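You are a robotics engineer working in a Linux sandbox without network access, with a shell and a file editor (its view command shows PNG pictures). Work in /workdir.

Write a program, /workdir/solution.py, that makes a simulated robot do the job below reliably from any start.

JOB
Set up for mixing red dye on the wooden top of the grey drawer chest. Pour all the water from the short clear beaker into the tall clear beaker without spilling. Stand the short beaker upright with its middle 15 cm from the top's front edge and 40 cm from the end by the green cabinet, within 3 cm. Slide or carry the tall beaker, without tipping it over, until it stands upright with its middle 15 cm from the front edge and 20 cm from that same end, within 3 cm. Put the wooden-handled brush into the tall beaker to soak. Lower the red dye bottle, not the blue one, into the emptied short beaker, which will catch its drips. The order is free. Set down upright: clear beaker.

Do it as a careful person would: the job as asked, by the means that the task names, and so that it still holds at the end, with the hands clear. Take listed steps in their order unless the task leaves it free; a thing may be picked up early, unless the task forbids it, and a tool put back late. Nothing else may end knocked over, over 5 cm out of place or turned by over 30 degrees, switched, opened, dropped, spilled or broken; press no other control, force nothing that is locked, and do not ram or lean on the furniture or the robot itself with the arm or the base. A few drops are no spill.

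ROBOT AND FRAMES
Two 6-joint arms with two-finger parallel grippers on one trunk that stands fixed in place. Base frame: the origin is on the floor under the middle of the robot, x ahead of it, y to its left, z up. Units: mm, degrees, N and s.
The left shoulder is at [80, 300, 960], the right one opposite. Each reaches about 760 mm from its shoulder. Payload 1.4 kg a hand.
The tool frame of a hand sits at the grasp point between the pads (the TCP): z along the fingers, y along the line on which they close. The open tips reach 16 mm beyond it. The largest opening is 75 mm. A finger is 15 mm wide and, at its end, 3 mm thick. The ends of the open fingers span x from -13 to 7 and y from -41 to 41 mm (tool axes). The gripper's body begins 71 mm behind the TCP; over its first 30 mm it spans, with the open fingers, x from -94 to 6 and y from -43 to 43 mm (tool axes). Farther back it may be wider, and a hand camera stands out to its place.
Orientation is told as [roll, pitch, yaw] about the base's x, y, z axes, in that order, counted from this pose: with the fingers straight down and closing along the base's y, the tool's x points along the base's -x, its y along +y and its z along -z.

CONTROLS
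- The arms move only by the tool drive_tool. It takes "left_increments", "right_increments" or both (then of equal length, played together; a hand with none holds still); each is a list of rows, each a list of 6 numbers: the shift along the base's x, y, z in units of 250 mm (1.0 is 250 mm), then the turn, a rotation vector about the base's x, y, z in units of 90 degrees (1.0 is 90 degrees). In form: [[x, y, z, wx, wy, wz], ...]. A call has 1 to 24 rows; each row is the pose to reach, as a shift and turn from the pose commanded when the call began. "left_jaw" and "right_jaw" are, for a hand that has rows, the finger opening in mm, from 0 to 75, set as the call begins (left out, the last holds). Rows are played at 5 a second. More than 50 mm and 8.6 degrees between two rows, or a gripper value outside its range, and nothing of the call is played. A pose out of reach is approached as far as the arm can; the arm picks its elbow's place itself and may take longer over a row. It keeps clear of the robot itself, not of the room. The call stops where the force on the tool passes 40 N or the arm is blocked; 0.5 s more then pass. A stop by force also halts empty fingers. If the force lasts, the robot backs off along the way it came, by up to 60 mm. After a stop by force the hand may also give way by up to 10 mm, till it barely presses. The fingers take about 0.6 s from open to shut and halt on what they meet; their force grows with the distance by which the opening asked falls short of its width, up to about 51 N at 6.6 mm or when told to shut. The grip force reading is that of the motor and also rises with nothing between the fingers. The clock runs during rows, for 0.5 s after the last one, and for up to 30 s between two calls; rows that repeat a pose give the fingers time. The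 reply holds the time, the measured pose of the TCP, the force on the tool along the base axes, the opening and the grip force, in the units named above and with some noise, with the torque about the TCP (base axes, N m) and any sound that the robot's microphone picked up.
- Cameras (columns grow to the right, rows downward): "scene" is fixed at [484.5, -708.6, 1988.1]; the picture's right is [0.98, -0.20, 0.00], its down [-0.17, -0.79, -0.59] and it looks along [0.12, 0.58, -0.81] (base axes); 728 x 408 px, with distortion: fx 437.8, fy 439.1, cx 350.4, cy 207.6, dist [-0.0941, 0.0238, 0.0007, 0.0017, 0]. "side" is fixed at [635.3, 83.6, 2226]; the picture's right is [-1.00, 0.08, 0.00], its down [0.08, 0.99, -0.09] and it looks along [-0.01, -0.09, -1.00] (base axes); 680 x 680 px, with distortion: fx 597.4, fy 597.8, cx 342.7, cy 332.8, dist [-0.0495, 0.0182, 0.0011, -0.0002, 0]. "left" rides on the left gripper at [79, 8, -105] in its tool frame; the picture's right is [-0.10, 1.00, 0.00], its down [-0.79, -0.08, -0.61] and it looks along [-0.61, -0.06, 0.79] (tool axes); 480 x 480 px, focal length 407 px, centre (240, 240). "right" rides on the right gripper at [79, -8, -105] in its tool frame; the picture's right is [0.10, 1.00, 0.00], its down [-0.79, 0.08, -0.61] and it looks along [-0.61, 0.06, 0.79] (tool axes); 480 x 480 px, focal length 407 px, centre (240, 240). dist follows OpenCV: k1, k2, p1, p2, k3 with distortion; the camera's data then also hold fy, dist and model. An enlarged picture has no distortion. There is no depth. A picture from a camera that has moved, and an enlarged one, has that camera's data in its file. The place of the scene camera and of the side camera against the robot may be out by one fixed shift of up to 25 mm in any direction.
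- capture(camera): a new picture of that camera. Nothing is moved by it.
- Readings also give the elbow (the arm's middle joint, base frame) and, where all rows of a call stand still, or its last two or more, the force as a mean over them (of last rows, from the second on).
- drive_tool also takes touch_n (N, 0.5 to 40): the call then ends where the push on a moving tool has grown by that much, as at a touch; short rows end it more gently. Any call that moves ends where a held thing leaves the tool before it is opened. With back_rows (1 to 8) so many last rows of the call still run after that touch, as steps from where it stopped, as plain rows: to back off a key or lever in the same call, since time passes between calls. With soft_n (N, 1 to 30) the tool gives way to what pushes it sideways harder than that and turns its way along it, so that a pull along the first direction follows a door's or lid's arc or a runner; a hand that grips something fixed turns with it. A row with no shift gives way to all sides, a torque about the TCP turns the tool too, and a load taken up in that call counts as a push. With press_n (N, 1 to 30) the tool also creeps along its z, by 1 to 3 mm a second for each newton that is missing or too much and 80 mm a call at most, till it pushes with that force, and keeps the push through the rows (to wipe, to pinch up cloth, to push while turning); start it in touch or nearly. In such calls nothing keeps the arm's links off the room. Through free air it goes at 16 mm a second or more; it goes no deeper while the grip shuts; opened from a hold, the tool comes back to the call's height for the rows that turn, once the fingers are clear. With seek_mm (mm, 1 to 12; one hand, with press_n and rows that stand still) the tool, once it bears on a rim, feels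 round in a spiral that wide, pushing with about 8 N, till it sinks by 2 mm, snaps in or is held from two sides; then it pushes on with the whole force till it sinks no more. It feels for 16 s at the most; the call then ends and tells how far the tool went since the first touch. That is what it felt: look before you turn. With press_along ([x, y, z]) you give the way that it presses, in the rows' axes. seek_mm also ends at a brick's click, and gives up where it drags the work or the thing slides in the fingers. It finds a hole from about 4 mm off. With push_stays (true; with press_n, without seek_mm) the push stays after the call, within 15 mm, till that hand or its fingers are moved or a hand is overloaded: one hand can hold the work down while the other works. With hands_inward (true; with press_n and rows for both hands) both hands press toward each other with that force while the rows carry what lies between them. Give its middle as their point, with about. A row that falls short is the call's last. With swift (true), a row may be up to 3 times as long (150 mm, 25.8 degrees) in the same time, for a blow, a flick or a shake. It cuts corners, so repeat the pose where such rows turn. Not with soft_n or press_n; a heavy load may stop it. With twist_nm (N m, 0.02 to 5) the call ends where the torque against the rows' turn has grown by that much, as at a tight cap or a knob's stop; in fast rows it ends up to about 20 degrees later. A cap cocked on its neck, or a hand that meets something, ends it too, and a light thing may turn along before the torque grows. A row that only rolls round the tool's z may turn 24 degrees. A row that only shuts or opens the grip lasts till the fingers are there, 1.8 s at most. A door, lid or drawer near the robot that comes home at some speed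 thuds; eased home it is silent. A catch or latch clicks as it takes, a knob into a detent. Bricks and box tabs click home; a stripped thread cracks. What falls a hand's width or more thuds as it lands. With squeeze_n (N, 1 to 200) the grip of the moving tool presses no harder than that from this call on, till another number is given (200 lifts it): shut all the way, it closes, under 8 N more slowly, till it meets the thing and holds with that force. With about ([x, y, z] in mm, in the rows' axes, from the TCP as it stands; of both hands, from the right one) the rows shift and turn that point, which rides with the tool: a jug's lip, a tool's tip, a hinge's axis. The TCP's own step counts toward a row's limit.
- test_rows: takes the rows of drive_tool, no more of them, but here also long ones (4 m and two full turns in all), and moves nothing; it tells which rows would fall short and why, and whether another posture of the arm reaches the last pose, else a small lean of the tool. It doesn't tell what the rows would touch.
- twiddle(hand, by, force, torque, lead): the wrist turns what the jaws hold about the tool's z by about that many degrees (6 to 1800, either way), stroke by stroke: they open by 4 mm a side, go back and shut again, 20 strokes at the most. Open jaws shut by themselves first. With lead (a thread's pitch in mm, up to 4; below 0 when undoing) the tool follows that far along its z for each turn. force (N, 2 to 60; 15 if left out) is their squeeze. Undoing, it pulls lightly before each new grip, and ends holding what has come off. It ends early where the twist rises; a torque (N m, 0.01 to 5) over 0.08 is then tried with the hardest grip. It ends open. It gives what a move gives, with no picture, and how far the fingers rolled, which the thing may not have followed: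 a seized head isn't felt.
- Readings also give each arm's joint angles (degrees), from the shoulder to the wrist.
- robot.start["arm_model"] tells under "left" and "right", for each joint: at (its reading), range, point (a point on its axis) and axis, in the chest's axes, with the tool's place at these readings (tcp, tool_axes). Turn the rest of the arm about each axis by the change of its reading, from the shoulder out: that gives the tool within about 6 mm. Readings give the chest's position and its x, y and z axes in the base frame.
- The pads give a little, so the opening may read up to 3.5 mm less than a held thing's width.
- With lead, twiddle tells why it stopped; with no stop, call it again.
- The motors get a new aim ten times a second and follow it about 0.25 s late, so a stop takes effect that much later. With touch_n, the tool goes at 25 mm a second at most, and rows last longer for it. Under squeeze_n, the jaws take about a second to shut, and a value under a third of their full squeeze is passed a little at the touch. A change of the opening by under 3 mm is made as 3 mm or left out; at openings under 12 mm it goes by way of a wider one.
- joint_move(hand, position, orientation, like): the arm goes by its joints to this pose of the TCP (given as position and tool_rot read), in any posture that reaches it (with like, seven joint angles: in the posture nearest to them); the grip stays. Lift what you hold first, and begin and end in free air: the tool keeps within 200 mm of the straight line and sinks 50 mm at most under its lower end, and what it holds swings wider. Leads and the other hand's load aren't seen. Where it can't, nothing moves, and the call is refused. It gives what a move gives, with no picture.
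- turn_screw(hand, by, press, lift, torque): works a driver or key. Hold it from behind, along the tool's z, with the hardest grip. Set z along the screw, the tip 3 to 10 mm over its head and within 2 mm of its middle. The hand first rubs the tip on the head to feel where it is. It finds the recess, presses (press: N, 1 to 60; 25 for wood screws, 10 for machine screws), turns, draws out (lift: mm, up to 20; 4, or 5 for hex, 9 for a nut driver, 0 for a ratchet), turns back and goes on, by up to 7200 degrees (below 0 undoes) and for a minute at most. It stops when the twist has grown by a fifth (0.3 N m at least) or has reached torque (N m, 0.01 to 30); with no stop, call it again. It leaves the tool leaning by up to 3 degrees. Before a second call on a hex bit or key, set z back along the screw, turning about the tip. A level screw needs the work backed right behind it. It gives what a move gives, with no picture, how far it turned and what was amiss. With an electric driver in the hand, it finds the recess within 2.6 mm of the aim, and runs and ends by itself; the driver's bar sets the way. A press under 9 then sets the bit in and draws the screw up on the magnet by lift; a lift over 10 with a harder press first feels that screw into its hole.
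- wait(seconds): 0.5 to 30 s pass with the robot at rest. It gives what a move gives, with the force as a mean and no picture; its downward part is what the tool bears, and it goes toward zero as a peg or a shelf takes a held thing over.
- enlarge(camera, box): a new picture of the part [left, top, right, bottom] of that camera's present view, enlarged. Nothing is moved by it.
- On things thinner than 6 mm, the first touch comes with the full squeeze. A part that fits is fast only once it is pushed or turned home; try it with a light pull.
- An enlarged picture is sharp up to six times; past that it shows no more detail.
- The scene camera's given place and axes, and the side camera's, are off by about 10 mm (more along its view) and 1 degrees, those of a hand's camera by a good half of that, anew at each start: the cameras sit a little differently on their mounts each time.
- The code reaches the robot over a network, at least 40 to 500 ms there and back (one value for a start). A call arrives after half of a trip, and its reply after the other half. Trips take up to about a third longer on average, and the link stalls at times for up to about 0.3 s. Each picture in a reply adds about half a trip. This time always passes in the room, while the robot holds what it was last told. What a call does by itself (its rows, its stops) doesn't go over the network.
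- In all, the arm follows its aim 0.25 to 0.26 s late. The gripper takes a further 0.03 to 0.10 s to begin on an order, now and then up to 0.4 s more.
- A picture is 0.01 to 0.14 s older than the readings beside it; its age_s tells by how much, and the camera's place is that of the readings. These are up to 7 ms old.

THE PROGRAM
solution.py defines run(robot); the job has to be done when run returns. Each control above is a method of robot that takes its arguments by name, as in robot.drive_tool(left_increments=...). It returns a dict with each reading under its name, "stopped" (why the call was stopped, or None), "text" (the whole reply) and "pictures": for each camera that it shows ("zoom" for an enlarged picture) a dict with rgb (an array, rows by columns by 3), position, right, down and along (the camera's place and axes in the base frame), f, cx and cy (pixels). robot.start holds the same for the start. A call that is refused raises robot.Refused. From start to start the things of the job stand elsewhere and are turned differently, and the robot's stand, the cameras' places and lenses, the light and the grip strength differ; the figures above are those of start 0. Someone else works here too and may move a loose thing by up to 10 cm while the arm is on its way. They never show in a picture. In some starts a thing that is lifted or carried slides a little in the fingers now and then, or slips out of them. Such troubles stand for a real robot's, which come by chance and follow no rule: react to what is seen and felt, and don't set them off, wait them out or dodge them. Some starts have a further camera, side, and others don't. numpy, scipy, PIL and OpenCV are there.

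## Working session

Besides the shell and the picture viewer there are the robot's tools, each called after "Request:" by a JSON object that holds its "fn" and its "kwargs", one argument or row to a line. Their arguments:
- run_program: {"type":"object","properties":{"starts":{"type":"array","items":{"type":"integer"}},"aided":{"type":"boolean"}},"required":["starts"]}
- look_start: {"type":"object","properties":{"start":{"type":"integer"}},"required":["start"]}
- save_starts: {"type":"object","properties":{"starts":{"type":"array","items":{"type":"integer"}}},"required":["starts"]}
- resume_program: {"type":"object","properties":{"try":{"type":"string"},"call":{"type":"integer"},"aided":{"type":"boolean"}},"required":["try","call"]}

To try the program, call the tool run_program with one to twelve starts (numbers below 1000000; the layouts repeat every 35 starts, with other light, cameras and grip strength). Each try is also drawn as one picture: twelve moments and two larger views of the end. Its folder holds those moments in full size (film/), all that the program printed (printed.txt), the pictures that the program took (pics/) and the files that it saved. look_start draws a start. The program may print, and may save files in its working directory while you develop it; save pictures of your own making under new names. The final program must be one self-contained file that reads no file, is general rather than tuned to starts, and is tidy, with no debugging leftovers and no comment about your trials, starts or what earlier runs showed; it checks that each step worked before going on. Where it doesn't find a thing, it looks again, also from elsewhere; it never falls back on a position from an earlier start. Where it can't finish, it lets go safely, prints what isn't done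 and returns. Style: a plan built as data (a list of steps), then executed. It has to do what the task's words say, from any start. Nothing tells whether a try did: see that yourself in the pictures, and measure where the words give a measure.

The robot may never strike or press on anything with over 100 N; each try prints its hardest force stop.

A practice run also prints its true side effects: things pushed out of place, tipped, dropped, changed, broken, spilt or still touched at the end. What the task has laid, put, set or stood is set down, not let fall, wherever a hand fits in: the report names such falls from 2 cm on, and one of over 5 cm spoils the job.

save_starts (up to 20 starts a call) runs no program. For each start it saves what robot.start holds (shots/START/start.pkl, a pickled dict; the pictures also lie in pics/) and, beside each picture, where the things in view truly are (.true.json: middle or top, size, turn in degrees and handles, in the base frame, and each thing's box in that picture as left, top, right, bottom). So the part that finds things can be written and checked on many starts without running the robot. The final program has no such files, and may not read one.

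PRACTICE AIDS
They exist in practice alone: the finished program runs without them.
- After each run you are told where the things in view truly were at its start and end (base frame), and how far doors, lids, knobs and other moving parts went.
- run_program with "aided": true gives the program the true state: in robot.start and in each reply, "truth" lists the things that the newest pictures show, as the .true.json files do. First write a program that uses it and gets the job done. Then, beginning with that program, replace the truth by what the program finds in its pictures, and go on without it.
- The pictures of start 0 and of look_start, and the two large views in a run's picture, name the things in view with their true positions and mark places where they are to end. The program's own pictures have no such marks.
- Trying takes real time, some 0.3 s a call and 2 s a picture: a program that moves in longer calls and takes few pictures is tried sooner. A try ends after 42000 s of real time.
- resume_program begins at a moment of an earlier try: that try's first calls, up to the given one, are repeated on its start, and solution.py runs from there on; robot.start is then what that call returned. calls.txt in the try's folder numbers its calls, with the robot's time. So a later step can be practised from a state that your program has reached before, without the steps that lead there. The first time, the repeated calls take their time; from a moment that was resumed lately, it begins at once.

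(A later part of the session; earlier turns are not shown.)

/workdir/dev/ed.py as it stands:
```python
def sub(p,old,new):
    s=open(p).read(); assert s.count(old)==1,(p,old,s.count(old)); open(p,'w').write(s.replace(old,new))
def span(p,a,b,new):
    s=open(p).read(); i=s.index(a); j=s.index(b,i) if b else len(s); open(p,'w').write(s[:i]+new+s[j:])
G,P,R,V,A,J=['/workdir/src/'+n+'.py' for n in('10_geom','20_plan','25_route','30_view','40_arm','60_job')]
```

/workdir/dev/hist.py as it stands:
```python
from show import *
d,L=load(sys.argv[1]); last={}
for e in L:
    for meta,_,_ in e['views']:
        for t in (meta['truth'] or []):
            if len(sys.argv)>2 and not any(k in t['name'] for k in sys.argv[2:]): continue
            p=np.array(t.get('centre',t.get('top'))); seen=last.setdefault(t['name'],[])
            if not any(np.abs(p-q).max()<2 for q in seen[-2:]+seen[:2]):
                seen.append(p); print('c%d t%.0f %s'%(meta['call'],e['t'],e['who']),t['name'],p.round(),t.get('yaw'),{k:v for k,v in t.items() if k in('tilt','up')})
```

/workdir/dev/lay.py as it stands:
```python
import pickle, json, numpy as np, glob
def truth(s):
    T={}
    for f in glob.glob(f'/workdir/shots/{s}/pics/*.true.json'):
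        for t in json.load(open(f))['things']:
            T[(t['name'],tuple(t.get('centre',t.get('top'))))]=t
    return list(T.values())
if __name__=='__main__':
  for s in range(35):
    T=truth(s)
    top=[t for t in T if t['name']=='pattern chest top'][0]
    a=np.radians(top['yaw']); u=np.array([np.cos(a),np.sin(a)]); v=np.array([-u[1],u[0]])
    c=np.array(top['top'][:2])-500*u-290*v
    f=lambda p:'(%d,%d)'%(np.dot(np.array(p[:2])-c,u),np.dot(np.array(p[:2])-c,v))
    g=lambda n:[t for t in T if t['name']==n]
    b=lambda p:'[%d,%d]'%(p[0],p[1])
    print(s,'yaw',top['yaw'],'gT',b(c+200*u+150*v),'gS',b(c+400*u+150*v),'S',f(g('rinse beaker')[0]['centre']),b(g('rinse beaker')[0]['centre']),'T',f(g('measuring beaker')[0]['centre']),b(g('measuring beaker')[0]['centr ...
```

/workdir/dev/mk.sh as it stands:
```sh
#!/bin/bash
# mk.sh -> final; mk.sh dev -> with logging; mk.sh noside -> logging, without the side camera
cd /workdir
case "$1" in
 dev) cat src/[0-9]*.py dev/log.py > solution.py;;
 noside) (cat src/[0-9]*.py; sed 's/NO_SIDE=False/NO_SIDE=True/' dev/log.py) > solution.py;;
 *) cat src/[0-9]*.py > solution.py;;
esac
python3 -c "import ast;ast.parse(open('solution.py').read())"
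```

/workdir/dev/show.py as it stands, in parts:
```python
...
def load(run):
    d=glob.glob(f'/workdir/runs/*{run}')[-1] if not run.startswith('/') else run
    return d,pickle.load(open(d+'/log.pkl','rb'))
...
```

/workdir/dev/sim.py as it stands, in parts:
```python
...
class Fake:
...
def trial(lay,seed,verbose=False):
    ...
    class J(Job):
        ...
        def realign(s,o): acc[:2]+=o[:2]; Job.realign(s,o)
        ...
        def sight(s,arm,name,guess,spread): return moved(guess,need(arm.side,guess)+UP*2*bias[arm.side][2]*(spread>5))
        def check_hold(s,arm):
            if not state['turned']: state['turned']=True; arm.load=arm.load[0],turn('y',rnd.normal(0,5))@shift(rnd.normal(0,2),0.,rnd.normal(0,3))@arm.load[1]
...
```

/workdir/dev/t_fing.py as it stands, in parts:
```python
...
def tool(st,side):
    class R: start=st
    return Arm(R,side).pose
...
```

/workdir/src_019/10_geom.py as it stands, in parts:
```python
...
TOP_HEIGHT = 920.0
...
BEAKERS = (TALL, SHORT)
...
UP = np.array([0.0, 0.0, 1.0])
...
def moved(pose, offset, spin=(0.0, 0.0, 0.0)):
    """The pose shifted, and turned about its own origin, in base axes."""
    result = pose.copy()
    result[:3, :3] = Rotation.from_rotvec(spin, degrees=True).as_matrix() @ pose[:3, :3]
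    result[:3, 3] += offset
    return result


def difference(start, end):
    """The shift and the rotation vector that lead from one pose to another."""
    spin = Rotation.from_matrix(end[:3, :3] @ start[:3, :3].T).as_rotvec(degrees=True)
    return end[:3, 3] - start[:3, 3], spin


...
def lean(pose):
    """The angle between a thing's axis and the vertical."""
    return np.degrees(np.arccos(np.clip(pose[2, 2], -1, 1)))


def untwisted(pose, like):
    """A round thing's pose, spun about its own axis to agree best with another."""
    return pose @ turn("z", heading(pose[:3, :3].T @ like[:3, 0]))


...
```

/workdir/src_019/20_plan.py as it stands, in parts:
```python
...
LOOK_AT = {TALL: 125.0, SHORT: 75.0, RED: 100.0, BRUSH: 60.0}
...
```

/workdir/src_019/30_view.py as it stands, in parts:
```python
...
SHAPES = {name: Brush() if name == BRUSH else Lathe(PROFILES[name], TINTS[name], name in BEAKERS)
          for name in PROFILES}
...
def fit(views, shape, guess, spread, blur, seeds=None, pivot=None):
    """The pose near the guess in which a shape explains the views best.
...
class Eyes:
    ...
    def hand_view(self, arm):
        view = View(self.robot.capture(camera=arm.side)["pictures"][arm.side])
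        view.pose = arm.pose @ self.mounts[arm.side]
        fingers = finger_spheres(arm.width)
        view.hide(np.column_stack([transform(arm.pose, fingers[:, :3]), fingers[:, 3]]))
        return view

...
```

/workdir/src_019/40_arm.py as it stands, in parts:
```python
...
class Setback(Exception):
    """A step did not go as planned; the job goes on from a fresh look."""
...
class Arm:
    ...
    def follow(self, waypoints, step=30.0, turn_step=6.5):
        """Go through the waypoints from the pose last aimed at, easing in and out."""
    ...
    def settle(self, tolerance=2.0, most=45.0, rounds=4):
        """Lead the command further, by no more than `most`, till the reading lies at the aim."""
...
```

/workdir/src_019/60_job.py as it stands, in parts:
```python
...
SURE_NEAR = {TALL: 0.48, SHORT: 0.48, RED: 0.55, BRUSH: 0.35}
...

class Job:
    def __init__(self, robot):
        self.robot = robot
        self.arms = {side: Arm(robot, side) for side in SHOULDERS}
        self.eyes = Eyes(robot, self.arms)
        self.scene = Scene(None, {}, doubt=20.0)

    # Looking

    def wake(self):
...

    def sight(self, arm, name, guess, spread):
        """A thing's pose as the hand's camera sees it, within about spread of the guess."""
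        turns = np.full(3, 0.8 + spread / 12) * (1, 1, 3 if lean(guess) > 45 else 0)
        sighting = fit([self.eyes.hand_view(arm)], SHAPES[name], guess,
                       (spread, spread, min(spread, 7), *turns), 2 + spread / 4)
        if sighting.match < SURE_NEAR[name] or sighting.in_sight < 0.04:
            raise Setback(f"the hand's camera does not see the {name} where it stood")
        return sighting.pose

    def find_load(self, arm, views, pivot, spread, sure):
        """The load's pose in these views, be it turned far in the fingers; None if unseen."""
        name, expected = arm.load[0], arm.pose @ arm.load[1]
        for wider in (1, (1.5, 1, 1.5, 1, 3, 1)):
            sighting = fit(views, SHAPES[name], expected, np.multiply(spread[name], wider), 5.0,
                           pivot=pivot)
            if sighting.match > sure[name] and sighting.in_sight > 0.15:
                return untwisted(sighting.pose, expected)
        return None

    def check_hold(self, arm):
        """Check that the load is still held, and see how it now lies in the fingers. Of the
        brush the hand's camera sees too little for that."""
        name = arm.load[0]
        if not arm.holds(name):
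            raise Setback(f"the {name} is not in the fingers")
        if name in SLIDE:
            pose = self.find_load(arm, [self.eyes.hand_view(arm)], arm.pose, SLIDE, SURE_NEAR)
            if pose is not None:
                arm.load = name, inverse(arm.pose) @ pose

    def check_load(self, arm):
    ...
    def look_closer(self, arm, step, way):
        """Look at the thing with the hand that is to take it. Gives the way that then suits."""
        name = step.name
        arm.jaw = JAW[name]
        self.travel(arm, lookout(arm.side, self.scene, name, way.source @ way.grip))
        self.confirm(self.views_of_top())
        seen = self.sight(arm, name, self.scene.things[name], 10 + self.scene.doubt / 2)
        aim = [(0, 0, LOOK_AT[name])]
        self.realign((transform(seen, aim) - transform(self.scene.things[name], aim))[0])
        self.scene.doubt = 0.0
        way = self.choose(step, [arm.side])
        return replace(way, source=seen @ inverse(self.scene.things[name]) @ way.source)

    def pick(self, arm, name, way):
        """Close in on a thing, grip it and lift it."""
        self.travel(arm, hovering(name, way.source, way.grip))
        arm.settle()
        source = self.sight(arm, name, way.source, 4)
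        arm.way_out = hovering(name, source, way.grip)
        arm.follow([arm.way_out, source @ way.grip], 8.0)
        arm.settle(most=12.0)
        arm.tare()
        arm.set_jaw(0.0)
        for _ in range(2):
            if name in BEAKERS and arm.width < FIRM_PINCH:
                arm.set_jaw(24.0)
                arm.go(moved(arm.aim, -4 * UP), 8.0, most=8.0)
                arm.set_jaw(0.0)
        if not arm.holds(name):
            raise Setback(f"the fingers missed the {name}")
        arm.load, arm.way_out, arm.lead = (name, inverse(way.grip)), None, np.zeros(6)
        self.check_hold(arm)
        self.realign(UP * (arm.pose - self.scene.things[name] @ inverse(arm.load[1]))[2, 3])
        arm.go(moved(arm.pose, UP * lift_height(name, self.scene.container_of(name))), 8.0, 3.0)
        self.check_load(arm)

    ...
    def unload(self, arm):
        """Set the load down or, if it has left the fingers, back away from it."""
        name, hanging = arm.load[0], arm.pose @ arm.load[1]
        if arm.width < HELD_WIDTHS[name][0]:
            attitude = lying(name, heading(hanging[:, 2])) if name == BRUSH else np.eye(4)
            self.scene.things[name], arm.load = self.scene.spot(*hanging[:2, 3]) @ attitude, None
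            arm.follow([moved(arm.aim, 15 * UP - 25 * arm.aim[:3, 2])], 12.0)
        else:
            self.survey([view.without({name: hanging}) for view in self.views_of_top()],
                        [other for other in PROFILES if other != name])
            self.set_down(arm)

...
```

```bash
cd /workdir/dev; export OMP_NUM_THREADS=1 OPENBLAS_NUM_THREADS=1; python3 - <<'E'
from ed import *
span(J,'    def sight(self, arm','    def check_hold','''    def sight(self, arm, name, guess, spread):
        """A thing's pose as the hand's camera sees it: within about spread of the guess, or
        farther off if it matches much better there."""
        def look(far):
            turns = np.full(3, 0.8 + far / 12) * (1, 1, 3 if lean(guess) > 45 else 0)
            return fit([view], SHAPES[name], guess, (far, far, min(far, 7), *turns), 2 + far / 4)

        view = self.eyes.hand_view(arm)
        near, wide = look(spread), look(1.8 * spread)
        sighting = wide if wide.match > near.match + 0.15 else near
        if sighting.match < SURE_NEAR[name] or sighting.in_sight < 0.04:
            raise Setback(f"the hand's camera does not see the {name} where it stood")
        return sighting.pose

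    def find_load(self, arm, views, pivot, spread, sure):
        """The load's pose, be it turned far in the fingers, as the mean of what each of these
        views shows; None if unseen."""
        name, expected = arm.load[0], arm.pose @ arm.load[1]
        for wider in (1, (1.5, 1, 1.5, 1, 3, 1)):
            sightings = [fit([view], SHAPES[name], expected, np.multiply(spread[name], wider), 5.0,
                             pivot=pivot) for view in views]
            weights = [max(seen.match - sure[name], 0) * seen.in_sight * (seen.in_sight > 0.15)
                       for seen in sightings]
            if any(weights):
                changes = [difference(expected, untwisted(seen.pose, expected))
                           for seen in sightings]
                return moved(expected, *np.average(changes, 0, weights))
        return None

''')
sub(J,'''        aim = [(0, 0, LOOK_AT[name])]
        self.realign(''','''        if name in BEAKERS:  # over a rim, too high is the harmless error
            seen[2, 3] = max(seen[2, 3], (seen[2, 3] + TOP_HEIGHT) / 2)
        aim = [(0, 0, LOOK_AT[name])]
        self.realign(''')
sub(J,'''        arm.settle()
        source = self.sight''','''        arm.settle()
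        arm.way_out = backed_off(arm.aim)
        source = self.sight''')
sub(J,"arm.follow([moved(arm.aim, 15 * UP - 25 * arm.aim[:3, 2])], 12.0)","arm.follow([backed_off(arm.aim)], 12.0)")
sub(J,'''class Job:
''','''def backed_off(tool):
    return moved(tool, 15 * UP - 25 * tool[:3, 2])


class Job:
''')
E
./mk.sh noside; cat base.py | head -20; cat simall.sh; grep -n "find_load\|def sight\|Job\.\|_sight" sim.py
```

```text
from scipy import ndimage, optimize
import sys,glob,json,pickle,time
sys.path.insert(0,'/workdir/dev')
from lay import truth
exec(''.join(open(f).read() for f in sorted(glob.glob('/workdir/src/[0-9]*.py'))))
standing=lambda x,y:shift(x,y,920.)
def scene_from_truth(T,blue=None):
    top=[t for t in T if t['name']=='pattern chest top'][0]
    TOP=shift(*top['top'])@turn('z',top['yaw'])@shift(-530.,-320.,0.)
    g=lambda n:[t for t in T if t['name']==n]
    th={TALL:standing(*g('measuring beaker')[0]['centre'][:2]),SHORT:standing(*g('rinse beaker')[0]['centre'][:2])}
    d=g('dye bottle'); th[RED]=standing(*d[0]['centre'][:2])
    if len(d)>1: th[BLUE]=standing(*d[1]['centre'][:2])
    elif blue is not None: th[BLUE]=standing(*blue)
    b=g('cement brush')[0]; a=np.radians(b['yaw'])
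    th[BRUSH]=lying(BRUSH,b['centre'][0]+94*np.cos(a),b['centre'][1]+94*np.sin(a),b['yaw']+180)
    return Scene(TOP,th)
def start(s): return pickle.load(open(f'/workdir/shots/{s}/start.pkl','rb'))
def draw(img,view,shape,pose,col=(0,255,0),s=1):
    eye=transform(inverse(pose),[view.pose[:3,3]])
export OMP_NUM_THREADS=1 OPENBLAS_NUM_THREADS=1; cd /workdir/dev
(python3 sim.py "range(0,35,2)" "$1" > /tmp/f1.txt 2>&1 & python3 sim.py "range(1,35,2)" "$1" > /tmp/f2.txt 2>&1; wait); sort -n -s /tmp/f1.txt /tmp/f2.txt | cut -c1-400
47:        def realign(s,o): acc[:2]+=o[:2]; Job.realign(s,o)
49:            s.cur=step.name; state['turned']=False; w=Job.look_closer(s,arm,step,way)
57:            Job.travel(s,arm,target)
66:        def sight(s,arm,name,guess,spread): return moved(guess,need(arm.side,guess)+UP*2*bias[arm.side][2]*(spread>5))
```

Request:
{"fn": "run_program", "kwargs": {
  "starts": [107,109,111,116,128,133,135,137,138,139,88,90],
  "aided": true
}}

```text
start 107: the program ran to its end; ended at 74 s after 37 calls; force stops 0; side effects: measuring beaker tipped; picture: runs/020_start107/film.png
truly, at the start (base frame, mm): rinse beaker middle [563.0, 11.0, 970.0], turned 158.0 degrees; measuring beaker middle [612.0, -177.0, 995.0], turned 2.0 degrees; pattern chest top top [641.0, -49.0, 920.0], turned -88.0 degrees; cement brush middle [369.0, 194.0, 928.0], turned 89.0 degrees; dye bottle middle [585.0, 182.0, 985.0], turned 149.0 degrees; counter pattern middle [507.0, -405.0, 921.0], turned -88.0 degrees; dye bottle middle [736.0, 345.0, 985.0], turned 92.0 degrees
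truly, at the end (base frame, mm): rinse beaker middle [563.0, 11.0, 970.0], turned 158.0 degrees; measuring beaker middle [494.0, -203.0, 966.0], turned -59.0 degrees; pattern chest top top [641.0, -49.0, 920.0], turned -88.0 degrees; cement brush middle [369.0, 194.0, 928.0], turned 89.0 degrees; dye bottle middle [585.0, 182.0, 985.0], turned 149.0 degrees; counter pattern middle [507.0, -405.0, 921.0], turned -88.0 degrees; pattern chest size thirty-five drawer middle [533.0, -53.0, 799.0], slid to 0.0 (shut 0.0, open 437.0)
truly, parts that move: pattern chest size thirty-five drawer slides from 0 (shut) to 437 (open) mm: 0 at the start, 0 to 0 on the way, 0 at the end; pattern chest size thirty-six drawer slides from 0 (shut) to 437 (open) mm: 0 at the start, 0 to 0 on the way, 0 at the end
t36 c17 Setback: a pose is out of the right arm's reach
t74 c37 The tall beaker is nowhere to be seen.
t74 c37 Not done: stand the tall beaker at its place; pour the water and stand the short beaker at its place; put the red bottle into the short beaker; put th
t74 c37 END {'short': [465.0, 246.0], 'red b': [299.0, 273.0], 'blue ': [136.0, 432.0], 'brush': [183.0, 64.0]} [37, 73.7]

start 109: the program ran to its end; ended at 361 s after 215 calls; force stops 0; side effects: cement brush is still touched; picture: runs/020_start109/film.png
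truly, at the start (base frame, mm): rinse beaker middle [627.0, 177.0, 970.0], turned -131.0 degrees; measuring beaker middle [626.0, 20.0, 995.0], turned -165.0 degrees; pattern chest top top [697.0, 109.0, 920.0], turned -85.0 degrees; cement brush middle [418.0, 157.0, 928.0], turned 103.0 degrees; dye bottle middle [638.0, 281.0, 985.0], turned -6.0 degrees; counter pattern middle [580.0, -235.0, 921.0], turned -85.0 degrees; pattern chest size thirty-five drawer middle [589.0, 99.0, 799.0], slid to 0.0 (shut 0.0, open 437.0); pattern chest size thirty-six drawer middle [589.0, 99.0, 692.0], slid to 0.0 (shut 0.0, open 437.0); pattern chest size thirty-seven drawer middle [589.0, 99.0, 585.0], slid to 0.0 (shut 0.0, open 437.0)
truly, at the end (base frame, mm): rinse beaker middle [519.0, 224.0, 970.0], turned -128.0 degrees; measuring beaker middle [496.0, 420.0, 995.0], turned -133.0 degrees; pattern chest top top [697.0, 109.0, 920.0], turned -85.0 degrees; cement brush middle [407.0, 155.0, 951.0], turned 102.0 degrees; dye bottle middle [523.0, 221.0, 989.0], turned -4.0 degrees; pattern chest size thirty-five drawer middle [589.0, 99.0, 799.0], slid to 0.0 (shut 0.0, open 437.0); pattern chest size thirty-six drawer middle [589.0, 99.0, 692.0], slid to 0.0 (shut 0.0, open 437.0); counter pattern middle [580.0, -235.0, 921.0], turned -85.0 degrees; pattern chest size thirty-seven drawer middle [589.0, 99.0, 585.0], slid to 0.0 (shut 0.0, open 437.0)
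truly, parts that move: pattern chest size thirty-five drawer slides from 0 (shut) to 437 (open) mm: 0 at the start, 0 to 0 on the way, 0 at the end; pattern chest size thirty-six drawer slides from 0 (shut) to 437 (open) mm: 0 at the start, 0 to 0 on the way, 0 at the end; pattern chest size thirty-seven drawer slides from 0 (shut) to 437 (open) mm: 0 at the start, 0 to 0 on the way, 0 at the end
t77 c46 Setback: the tall beaker did not end at its place
t350 c210 Setback: no way to put the brush into the tall beaker with this grip
t350 c211 Setback: no way to set the brush down
t350 c212 Setback: no way to set the brush down
t350 c213 Setback: no way to set the brush down
t350 c214 Setback: no way to set the brush down
t350 c215 Setback: no way to set the brush down
t350 c215 Not done: put the brush into the tall beaker
t350 c215 END {'tall ': [200.0, 150.0], 'short': [404.0, 155.0], 'red b': [405.0, 158.0], 'blue ': [121.0, 432.0], 'brush': [364.0, 32.0]} [215, 349.9]

start 111: the program ran to its end; ended at 379 s after 221 calls; force stops 0; side effects: none; picture: runs/020_start111/film.png
truly, at the start (base frame, mm): rinse beaker middle [535.0, 185.0, 970.0], turned 148.0 degrees; measuring beaker middle [569.0, -43.0, 995.0], turned 12.0 degrees; pattern chest top top [706.0, -20.0, 920.0], turned -85.0 degrees; cement brush middle [415.0, 149.0, 928.0], turned 88.0 degrees; dye bottle middle [645.0, 347.0, 985.0], turned -179.0 degrees; counter pattern middle [536.0, -336.0, 921.0], turned -85.0 degrees; pattern chest size thirty-five drawer middle [598.0, -30.0, 799.0], slid to 0.0 (shut 0.0, open 437.0); pattern chest size thirty-six drawer middle [598.0, -30.0, 692.0], slid to 0.0 (shut 0.0, open 437.0)
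truly, at the end (base frame, mm): rinse beaker middle [531.0, 91.0, 970.0], turned 134.0 degrees; measuring beaker middle [511.0, 298.0, 995.0], turned 41.0 degrees; pattern chest top top [706.0, -20.0, 920.0], turned -85.0 degrees; cement brush middle [525.0, 294.0, 1018.0], turned 177.0 degrees; dye bottle middle [534.0, 92.0, 989.0], turned -148.0 degrees; counter pattern middle [536.0, -336.0, 921.0], turned -85.0 degrees
truly, parts that move: pattern chest size thirty-five drawer slides from 0 (shut) to 437 (open) mm: 0 at the start, 0 to 0 on the way, 0 at the end; pattern chest size thirty-six drawer slides from 0 (shut) to 437 (open) mm: 0 at the start, 0 to 0 on the way, 0 at the end; pattern chest size thirty-seven drawer slides from 0 (shut) to 437 (open) mm: 0 at the start, 0 to 0 on the way, 0 at the end
t379 c221 All is done.
t379 c221 END {'short': [405.0, 156.0], 'tall ': [197.0, 154.0], 'red b': [406.0, 159.0], 'blue ': [91.0, 386.0], 'brush': [197.0, 154.0]} [221, 378.8]

start 116: the program ran to its end; ended at 378 s after 233 calls; force stops 0; side effects: none; picture: runs/020_start116/film.png
truly, at the start (base frame, mm): rinse beaker middle [536.0, 37.0, 970.0], turned -130.0 degrees; measuring beaker middle [585.0, -105.0, 995.0], turned -172.0 degrees; pattern chest top top [655.0, -41.0, 920.0], turned -86.0 degrees; cement brush middle [381.0, 144.0, 928.0], turned -81.0 degrees; dye bottle middle [753.0, 162.0, 985.0], turned -112.0 degrees; counter pattern middle [531.0, -424.0, 921.0], turned -86.0 degrees; pattern chest size thirty-five drawer middle [548.0, -48.0, 799.0], slid to 0.0 (shut 0.0, open 437.0)
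truly, at the end (base frame, mm): rinse beaker middle [486.0, 67.0, 970.0], turned -132.0 degrees; measuring beaker middle [471.0, 277.0, 995.0], turned -140.0 degrees; pattern chest top top [655.0, -41.0, 920.0], turned -86.0 degrees; cement brush middle [483.0, 274.0, 1018.0], turned 0.0 degrees; dye bottle middle [487.0, 64.0, 989.0], turned -163.0 degrees; counter pattern middle [531.0, -424.0, 921.0], turned -86.0 degrees; pattern chest size thirty-five drawer middle [548.0, -48.0, 799.0], slid to 0.0 (shut 0.0, open 437.0)
truly, parts that move: pattern chest size thirty-five drawer slides from 0 (shut) to 437 (open) mm: 0 at the start, 0 to 0 on the way, 0 at the end; pattern chest size thirty-six drawer slides from 0 (shut) to 437 (open) mm: 0 at the start, 0 to 0 on the way, 0 at the end; pattern chest size thirty-seven drawer slides from 0 (shut) to 437 (open) mm: 0 at the start, 0 to 0 on the way, 0 at the end
t377 c233 All is done.
t377 c233 END {'tall ': [198.0, 153.0], 'short': [410.0, 156.0], 'red b': [412.0, 157.0], 'blue ': [162.0, 426.0], 'brush': [198.0, 153.0]} [233, 377.4]

start 128: the program ran to its end; ended at 487 s after 289 calls; force stops 0; side effects: none; picture: runs/020_start128/film.png
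truly, at the start (base frame, mm): rinse beaker middle [585.0, 8.0, 970.0], turned -133.0 degrees; measuring beaker middle [572.0, -146.0, 995.0], turned -170.0 degrees; pattern chest top top [700.0, -27.0, 920.0], turned -86.0 degrees; cement brush middle [428.0, 45.0, 928.0], turned 88.0 degrees; dye bottle middle [636.0, 290.0, 985.0], turned 169.0 degrees; counter pattern middle [576.0, -387.0, 921.0], turned -86.0 degrees; pattern chest size thirty-five drawer middle [593.0, -34.0, 799.0], slid to 0.0 (shut 0.0, open 437.0); pattern chest size thirty-six drawer middle [593.0, -34.0, 692.0], slid to 0.0 (shut 0.0, open 437.0)
truly, at the end (base frame, mm): rinse beaker middle [521.0, 87.0, 970.0], turned -124.0 degrees; measuring beaker middle [513.0, 279.0, 995.0], turned -126.0 degrees; pattern chest top top [700.0, -27.0, 920.0], turned -86.0 degrees; cement brush middle [524.0, 280.0, 1018.0], turned -2.0 degrees; dye bottle middle [522.0, 87.0, 989.0], turned 163.0 degrees; counter pattern middle [576.0, -387.0, 921.0], turned -86.0 degrees
truly, parts that move: pattern chest size thirty-five drawer slides from 0 (shut) to 437 (open) mm: 0 at the start, 0 to 0 on the way, 0 at the end; pattern chest size thirty-six drawer slides from 0 (shut) to 437 (open) mm: 0 at the start, 0 to 0 on the way, 0 at the end; pattern chest size thirty-seven drawer slides from 0 (shut) to 437 (open) mm: 0 at the start, 0 to 0 on the way, 0 at the end
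t485 c289 Not done: stand the short beaker at its place; put the red bottle into the short beaker
t485 c289 END {'red b': [402.0, 150.0], 'tall ': [212.0, 155.0], 'short': [219.0, 158.0], 'blue ': [142.0, 433.0], 'brush': [212.0, 155.0]} [289, 484.9]

start 133: the program ran to its end; ended at 586 s after 300 calls; force stops 0; side effects: none; picture: runs/020_start133/film.png
truly, at the start (base frame, mm): rinse beaker middle [569.0, 23.0, 970.0], turned 123.0 degrees; measuring beaker middle [571.0, -157.0, 995.0], turned -126.0 degrees; pattern chest top top [645.0, -43.0, 920.0], turned -86.0 degrees; cement brush middle [409.0, -37.0, 928.0], turned 167.0 degrees; dye bottle middle [642.0, 166.0, 985.0], turned 168.0 degrees; counter pattern middle [522.0, -445.0, 921.0], turned -86.0 degrees; dye bottle middle [733.0, 310.0, 985.0], turned 94.0 degrees
truly, at the end (base frame, mm): rinse beaker middle [475.0, 71.0, 970.0], turned 150.0 degrees; measuring beaker middle [454.0, 281.0, 995.0], turned -66.0 degrees; pattern chest top top [645.0, -43.0, 920.0], turned -86.0 degrees; cement brush middle [456.0, 259.0, 1018.0], turned 46.0 degrees; dye bottle middle [476.0, 67.0, 989.0], turned 138.0 degrees; counter pattern middle [522.0, -445.0, 921.0], turned -86.0 degrees; pattern chest size thirty-five drawer middle [537.0, -50.0, 799.0], slid to 0.0 (shut 0.0, open 437.0); dye bottle middle [733.0, 310.0, 985.0], turned 94.0 degrees
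truly, parts that move: pattern chest size thirty-five drawer slides from 0 (shut) to 437 (open) mm: 0 at the start, 0 to 0 on the way, 0 at the end; pattern chest size thirty-six drawer slides from 0 (shut) to 437 (open) mm: 0 at the start, 0 to 0 on the way, 0 at the end; pattern chest size thirty-seven drawer slides from 0 (shut) to 437 (open) mm: 0 at the start, 0 to 0 on the way, 0 at the end
t53 c24 Setback: the brush is no longer where it stood
t586 c300 All is done.
t586 c300 END {'tall ': [193.0, 151.0], 'short': [403.0, 160.0], 'blue ': [181.0, 430.0], 'red b': [408.0, 159.0], 'brush': [193.0, 151.0]} [300, 585.8]

start 135: the program ran to its end; ended at 499 s after 296 calls; force stops 0; side effects: none; picture: runs/020_start135/film.png
truly, at the start (base frame, mm): rinse beaker middle [572.0, 50.0, 970.0], turned 148.0 degrees; measuring beaker middle [578.0, -112.0, 995.0], turned 172.0 degrees; pattern chest top top [674.0, -50.0, 920.0], turned -87.0 degrees; cement brush middle [382.0, 82.0, 928.0], turned -104.0 degrees; dye bottle middle [605.0, 281.0, 985.0], turned 63.0 degrees; counter pattern middle [545.0, -392.0, 921.0], turned -87.0 degrees; pattern chest size thirty-five drawer middle [567.0, -56.0, 799.0], slid to 0.0 (shut 0.0, open 437.0); pattern chest size thirty-six drawer middle [567.0, -56.0, 692.0], slid to 0.0 (shut 0.0, open 437.0); pattern chest size thirty-seven drawer middle [567.0, -56.0, 585.0], slid to 0.0 (shut 0.0, open 437.0)
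truly, at the end (base frame, mm): rinse beaker middle [503.0, 66.0, 970.0], turned 155.0 degrees; measuring beaker middle [484.0, 271.0, 995.0], turned -138.0 degrees; pattern chest top top [674.0, -50.0, 920.0], turned -87.0 degrees; cement brush middle [472.0, 268.0, 1013.0], turned 2.0 degrees; dye bottle middle [506.0, 65.0, 989.0], turned 41.0 degrees; counter pattern middle [545.0, -392.0, 921.0], turned -87.0 degrees; pattern chest size thirty-five drawer middle [567.0, -56.0, 799.0], slid to 0.0 (shut 0.0, open 437.0)
truly, parts that move: pattern chest size thirty-five drawer slides from 0 (shut) to 437 (open) mm: 0 at the start, 0 to 0 on the way, 0 at the end; pattern chest size thirty-six drawer slides from 0 (shut) to 437 (open) mm: 0 at the start, 0 to 0 on the way, 0 at the end; pattern chest size thirty-seven drawer slides from 0 (shut) to 437 (open) mm: 0 at the start, 0 to 0 on the way, 0 at the end
t203 c117 Setback: the tall beaker did not end at its place
t499 c296 All is done.
t499 c296 END {'tall ': [200.0, 147.0], 'short': [406.0, 156.0], 'red b': [408.0, 158.0], 'blue ': [125.0, 429.0], 'brush': [200.0, 147.0]} [296, 498.8]

start 137: the program ran to its end; ended at 409 s after 225 calls; force stops 0; side effects: none; picture: runs/020_start137/film.png
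truly, at the start (base frame, mm): rinse beaker middle [637.0, 229.0, 970.0], turned 165.0 degrees; measuring beaker middle [624.0, 23.0, 995.0], turned -58.0 degrees; pattern chest top top [716.0, 69.0, 920.0], turned -89.0 degrees; cement brush middle [457.0, 88.0, 928.0], turned 87.0 degrees; dye bottle middle [728.0, 418.0, 985.0], turned -28.0 degrees; counter pattern middle [576.0, -274.0, 921.0], turned -89.0 degrees; vamp pattern middle [651.0, 255.0, 780.0], turned -96.0 degrees; pattern chest size thirty-five drawer middle [608.0, 67.0, 799.0], slid to 0.0 (shut 0.0, open 437.0); pattern chest size thirty-six drawer middle [608.0, 67.0, 692.0], slid to 0.0 (shut 0.0, open 437.0)
truly, at the end (base frame, mm): rinse beaker middle [550.0, 191.0, 970.0], turned 169.0 degrees; measuring beaker middle [528.0, 374.0, 995.0], turned -45.0 degrees; pattern chest top top [716.0, 69.0, 920.0], turned -89.0 degrees; cement brush middle [532.0, 382.0, 1018.0], turned -23.0 degrees; dye bottle middle [555.0, 191.0, 989.0], turned -19.0 degrees; counter pattern middle [576.0, -274.0, 921.0], turned -89.0 degrees
truly, parts that move: pattern chest size thirty-five drawer slides from 0 (shut) to 437 (open) mm: 0 at the start, 0 to 0 on the way, 0 at the end; pattern chest size thirty-six drawer slides from 0 (shut) to 437 (open) mm: 0 at the start, 0 to 0 on the way, 0 at the end; pattern chest size thirty-seven drawer slides from 0 (shut) to 437 (open) mm: 0 at the start, 0 to 0 on the way, 0 at the end
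t408 c225 All is done.
t408 c225 END {'short': [404.0, 157.0], 'tall ': [220.0, 139.0], 'red b': [396.0, 160.0], 'blue ': [129.0, 429.0], 'brush': [220.0, 139.0]} [225, 408.5]

start 138: the program ran to its end; ended at 405 s after 256 calls; force stops 0; side effects: none; picture: runs/020_start138/film.png
truly, at the start (base frame, mm): rinse beaker middle [603.0, 127.0, 970.0], turned 72.0 degrees; measuring beaker middle [554.0, -159.0, 995.0], turned -93.0 degrees; pattern chest top top [682.0, -45.0, 920.0], turned -93.0 degrees; cement brush middle [417.0, 201.0, 928.0], turned 66.0 degrees; dye bottle middle [671.0, 274.0, 985.0], turned 155.0 degrees; counter pattern middle [513.0, -392.0, 921.0], turned -93.0 degrees
truly, at the end (base frame, mm): rinse beaker middle [521.0, 95.0, 970.0], turned 92.0 degrees; measuring beaker middle [530.0, 295.0, 995.0], turned -55.0 degrees; pattern chest top top [682.0, -45.0, 920.0], turned -93.0 degrees; cement brush middle [510.0, 290.0, 1016.0], turned 8.0 degrees; dye bottle middle [524.0, 91.0, 989.0], turned 135.0 degrees; counter pattern middle [513.0, -392.0, 921.0], turned -93.0 degrees
truly, parts that move: pattern chest size thirty-five drawer slides from 0 (shut) to 437 (open) mm: 0 at the start, 0 to 0 on the way, 0 at the end; pattern chest size thirty-six drawer slides from 0 (shut) to 437 (open) mm: 0 at the start, 0 to 0 on the way, 0 at the end
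t405 c256 All is done.
t405 c256 END {'red b': [404.0, 154.0], 'tall ': [197.0, 148.0], 'short': [403.0, 153.0], 'blue ': [147.0, 431.0], 'brush': [197.0, 148.0]} [256, 405.2]

start 139: the program ran to its end; ended at 362 s after 211 calls; force stops 0; side effects: none; picture: runs/020_start139/film.png
truly, at the start (base frame, mm): rinse beaker middle [610.0, 150.0, 970.0], turned 52.0 degrees; measuring beaker middle [622.0, -50.0, 995.0], turned 169.0 degrees; pattern chest top top [697.0, -25.0, 920.0], turned -83.0 degrees; cement brush middle [411.0, 172.0, 928.0], turned 97.0 degrees; dye bottle middle [643.0, 398.0, 985.0], turned -38.0 degrees; counter pattern middle [580.0, -291.0, 921.0], turned -83.0 degrees; pattern chest size thirty-five drawer middle [590.0, -37.0, 799.0], slid to 0.0 (shut 0.0, open 437.0); pattern chest size thirty-six drawer middle [590.0, -37.0, 692.0], slid to 0.0 (shut 0.0, open 437.0)
truly, at the end (base frame, mm): rinse beaker middle [516.0, 82.0, 970.0], turned 42.0 degrees; measuring beaker middle [494.0, 276.0, 995.0], turned -140.0 degrees; pattern chest top top [697.0, -25.0, 920.0], turned -83.0 degrees; cement brush middle [474.0, 280.0, 1016.0], turned 6.0 degrees; dye bottle middle [521.0, 83.0, 989.0], turned -69.0 degrees; counter pattern middle [580.0, -291.0, 921.0], turned -83.0 degrees
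truly, parts that move: pattern chest size thirty-five drawer slides from 0 (shut) to 437 (open) mm: 0 at the start, 0 to 0 on the way, 0 at the end; pattern chest size thirty-six drawer slides from 0 (shut) to 437 (open) mm: 0 at the start, 0 to 0 on the way, 0 at the end; pattern chest size thirty-seven drawer slides from 0 (shut) to 437 (open) mm: 0 at the start, 0 to 0 on the way, 0 at the end
t362 c211 Not done: stand the short beaker at its place; put the red bottle into the short beaker
t362 c211 END {'short': [216.0, 155.0], 'tall ': [213.0, 156.0], 'blue ': [37.0, 430.0], 'red b': [401.0, 159.0], 'brush': [212.0, 156.0]} [211, 362.2]

start 88: the program ran to its end; ended at 529 s after 259 calls; force stops 0; side effects: none; picture: runs/020_start88/film.png
truly, at the start (base frame, mm): rinse beaker middle [600.0, -27.0, 970.0], turned -148.0 degrees; measuring beaker middle [651.0, -305.0, 995.0], turned 2.0 degrees; pattern chest top top [665.0, -94.0, 920.0], turned -88.0 degrees; cement brush middle [429.0, -90.0, 928.0], turned 173.0 degrees; dye bottle middle [680.0, 287.0, 985.0], turned -149.0 degrees; counter pattern middle [529.0, -458.0, 921.0], turned -88.0 degrees; pattern chest size thirty-five drawer middle [558.0, -97.0, 799.0], slid to 0.0 (shut 0.0, open 437.0); pattern chest size thirty-six drawer middle [558.0, -97.0, 692.0], slid to 0.0 (shut 0.0, open 437.0)
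truly, at the end (base frame, mm): rinse beaker middle [501.0, 25.0, 970.0], turned -131.0 degrees; measuring beaker middle [494.0, 228.0, 995.0], turned 70.0 degrees; pattern chest top top [665.0, -94.0, 920.0], turned -88.0 degrees; cement brush middle [499.0, 230.0, 1018.0], turned 55.0 degrees; dye bottle middle [506.0, 25.0, 989.0], turned -161.0 degrees; counter pattern middle [529.0, -458.0, 921.0], turned -88.0 degrees; pattern chest size thirty-five drawer middle [558.0, -97.0, 799.0], slid to 0.0 (shut 0.0, open 437.0)
truly, parts that move: pattern chest size thirty-five drawer slides from 0 (shut) to 437 (open) mm: 0 at the start, 0 to 0 on the way, 0 at the end; pattern chest size thirty-six drawer slides from 0 (shut) to 437 (open) mm: 0 at the start, 0 to 0 on the way, 0 at the end
t129 c51 Setback: the tall beaker is no longer where it stood
t528 c259 All is done.
t528 c259 END {'tall ': [198.0, 158.0], 'short': [403.0, 156.0], 'red b': [400.0, 162.0], 'blue ': [144.0, 426.0], 'brush': [198.0, 158.0]} [259, 528.2]

start 90: the program ran to its end; ended at 271 s after 139 calls; force stops 0; side effects: rinse beaker tipped; spilled 148 ml or g; something was spilt; picture: runs/020_start90/film.png
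truly, at the start (base frame, mm): rinse beaker middle [607.0, 241.0, 970.0], turned 178.0 degrees; measuring beaker middle [706.0, 36.0, 995.0], turned 140.0 degrees; pattern chest top top [847.0, 163.0, 920.0], turned -51.0 degrees; cement brush middle [434.0, 220.0, 928.0], turned -71.0 degrees; dye bottle middle [612.0, 443.0, 985.0], turned -54.0 degrees; dye bottle middle [626.0, 549.0, 985.0], turned 129.0 degrees
truly, at the end (base frame, mm): rinse beaker middle [296.0, -287.0, 37.0], turned -109.0 degrees; measuring beaker middle [515.0, 322.0, 995.0], turned -164.0 degrees; pattern chest top top [847.0, 163.0, 920.0], turned -51.0 degrees; cement brush middle [433.0, 220.0, 928.0], turned -71.0 degrees; dye bottle middle [612.0, 443.0, 985.0], turned -54.0 degrees; dye bottle middle [626.0, 549.0, 985.0], turned 129.0 degrees
truly, parts that move: pattern chest size thirty-five drawer slides from 0 (shut) to 437 (open) mm: 0 at the start, 0 to 0 on the way, 0 at the end; pattern chest size thirty-six drawer slides from 0 (shut) to 437 (open) mm: 0 at the start, 0 to 0 on the way, -0 at the end
t107 c63 Setback: the hand's camera does not see the short beaker where it stood
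t150 c86 Setback: stopped in row 7 (left hand): the held thing left the tool; the commanded pose is now the measured one
t170 c92 Setback: the short beaker is no longer where it stood
t207 c109 Setback: the short beaker is no longer where it stood
t242 c125 Setback: the short beaker is no longer where it stood
t271 c139 Not done: pour the water and stand the short beaker at its place; put the red bottle into the short beaker; put the brush into the tall beaker
t271 c139 END {'tall ': [202.0, 161.0], 'short': [182.0, 97.0], 'red b': [170.0, 308.0], 'blue ': [95.0, 385.0], 'brush': [318.0, 6.0]} [139, 271.1]
```

```bash
cd /workdir; export OMP_NUM_THREADS=1 OPENBLAS_NUM_THREADS=1; cp -r src src_020; head -40 runs/020_start107/log.txt | cut -c1-260; cd dev; python3 hist.py 020_start107 beaker; sed -n 10,26p ../runs/020_start107/calls.txt | cut -c1-200
```

```text
    0 tie_to_fingers fingers m 0.89/2.00 [-11.7, 1.4, 4.4, -0.4, -0.2, -0.3]
    1 tie_to_fingers fingers m 0.89/2.00 [0.3, 1.2, 2.6, -0.2, -0.4, -0.0]
    2 find_top top m 0.85/0.79 [59.6, -54.6, 3.5, -0.2, 0.2, 1.3]
    3 find_top top m 0.85/0.79 [-0.0, 0.2, 0.1, -0.1, 0.1, -0.0]
  realign [0. 0. 0.]
      4 search tall  0.73/1.00 d716
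      5 search short 0.74/0.88 d527
      6 search red b 0.66/1.00 d404
      7 search blue  0.58/1.00 d453
      8 search brush 0.55/1.00 d277
Plan: set the tall beaker aside; stand the tall beaker at its place; pour the water and stand the short beaker at its place; put the red bottle into the short beaker; put the brush into the tall beaker
== set the tall beaker aside: right pitch 52 cost 20
      9 confirm tall  0.72/1.00 d0
      10 confirm short 0.47/0.98 d3
      11 confirm red b 0.34/1.00 d2
      12 confirm blue  0.59/1.00 d1
      13 confirm brush 0.54/0.40 d10
    14 look tall beaker m 0.60/0.63 [0.3, 15.2, 11.0, -2.3, 6.6, 0.0]
    15 look tall beaker m 0.43/0.68 [23.4, 22.8, 8.3, -2.0, 7.0, 0.0]
  realign [ 6.1 17.2 10.7]
== set the tall beaker aside: right pitch 55 cost 18
   !! [14, 33.8] None ["right hand out of reach, approached as far as the arm can: row 12 (row 12: the arm can't take that pose from this posture; short by 10.0 mm and 4.0 degrees)"]
   !! [15, 34.7] None ["right hand out of reach, approached as far as the arm can: row 1 (row 1: the arm can't take that pose from this posture; short by 14.0 mm and 5.0 degrees)"]
   !! [16, 35.5] None ["right hand out of reach, approached as far as the arm can: row 1 (row 1: the arm can't take that pose from this posture; short by 19.0 mm and 6.0 degrees)"]
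   !! [17, 36.2] None ["right hand out of reach, approached as far as the arm can: row 1 (row 1: the arm can't take that pose from this posture; short by 21.0 mm and 7.0 degrees)"]
Setback: a pose is out of the right arm's reach
      16 search tall  0.69/1.00 d0
      17 search short 0.69/0.63 d3
      18 search blue  0.50/1.00 d0
      19 search red b 0.48/0.38 d162
      20 search brush 0.65/0.51 d128
  realign [ -0.   -0.  -10.7]
      21 search short 0.72/1.00 d1
      22 search red b 0.66/1.00 d159
      23 search blue  0.60/1.00 d1
      24 search tall  0.34/0.79 d336
      25 search brush 0.55/1.00 d145
  realign [0. 0. 0.]
      26 search tall  0.29/0.83 d69
      27 search tall  0.23/0.84 d754
c2 t4 tie_to_fingers rinse beaker [563.  11. 970.] 158.0 {'tilt': 0}
c2 t4 tie_to_fingers measuring beaker [ 612. -177.  995.] 2.0 {'tilt': 0}
c20 t43 search measuring beaker [ 494. -203.  966.] -59.0 {'tilt': 87}
10 10.1 s enlarge
11 28.9 s drive_tool
12 29.0 s enlarge
13 29.7 s capture
14 33.8 s drive_tool
15 34.7 s drive_tool
16 35.5 s drive_tool
17 36.2 s drive_tool
18 36.3 s enlarge
19 42.7 s drive_tool
20 42.8 s enlarge
21 47.8 s drive_tool
22 50.6 s drive_tool
23 50.6 s enlarge
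24 51.2 s capture
25 52.0 s capture
26 55.4 s drive_tool
```

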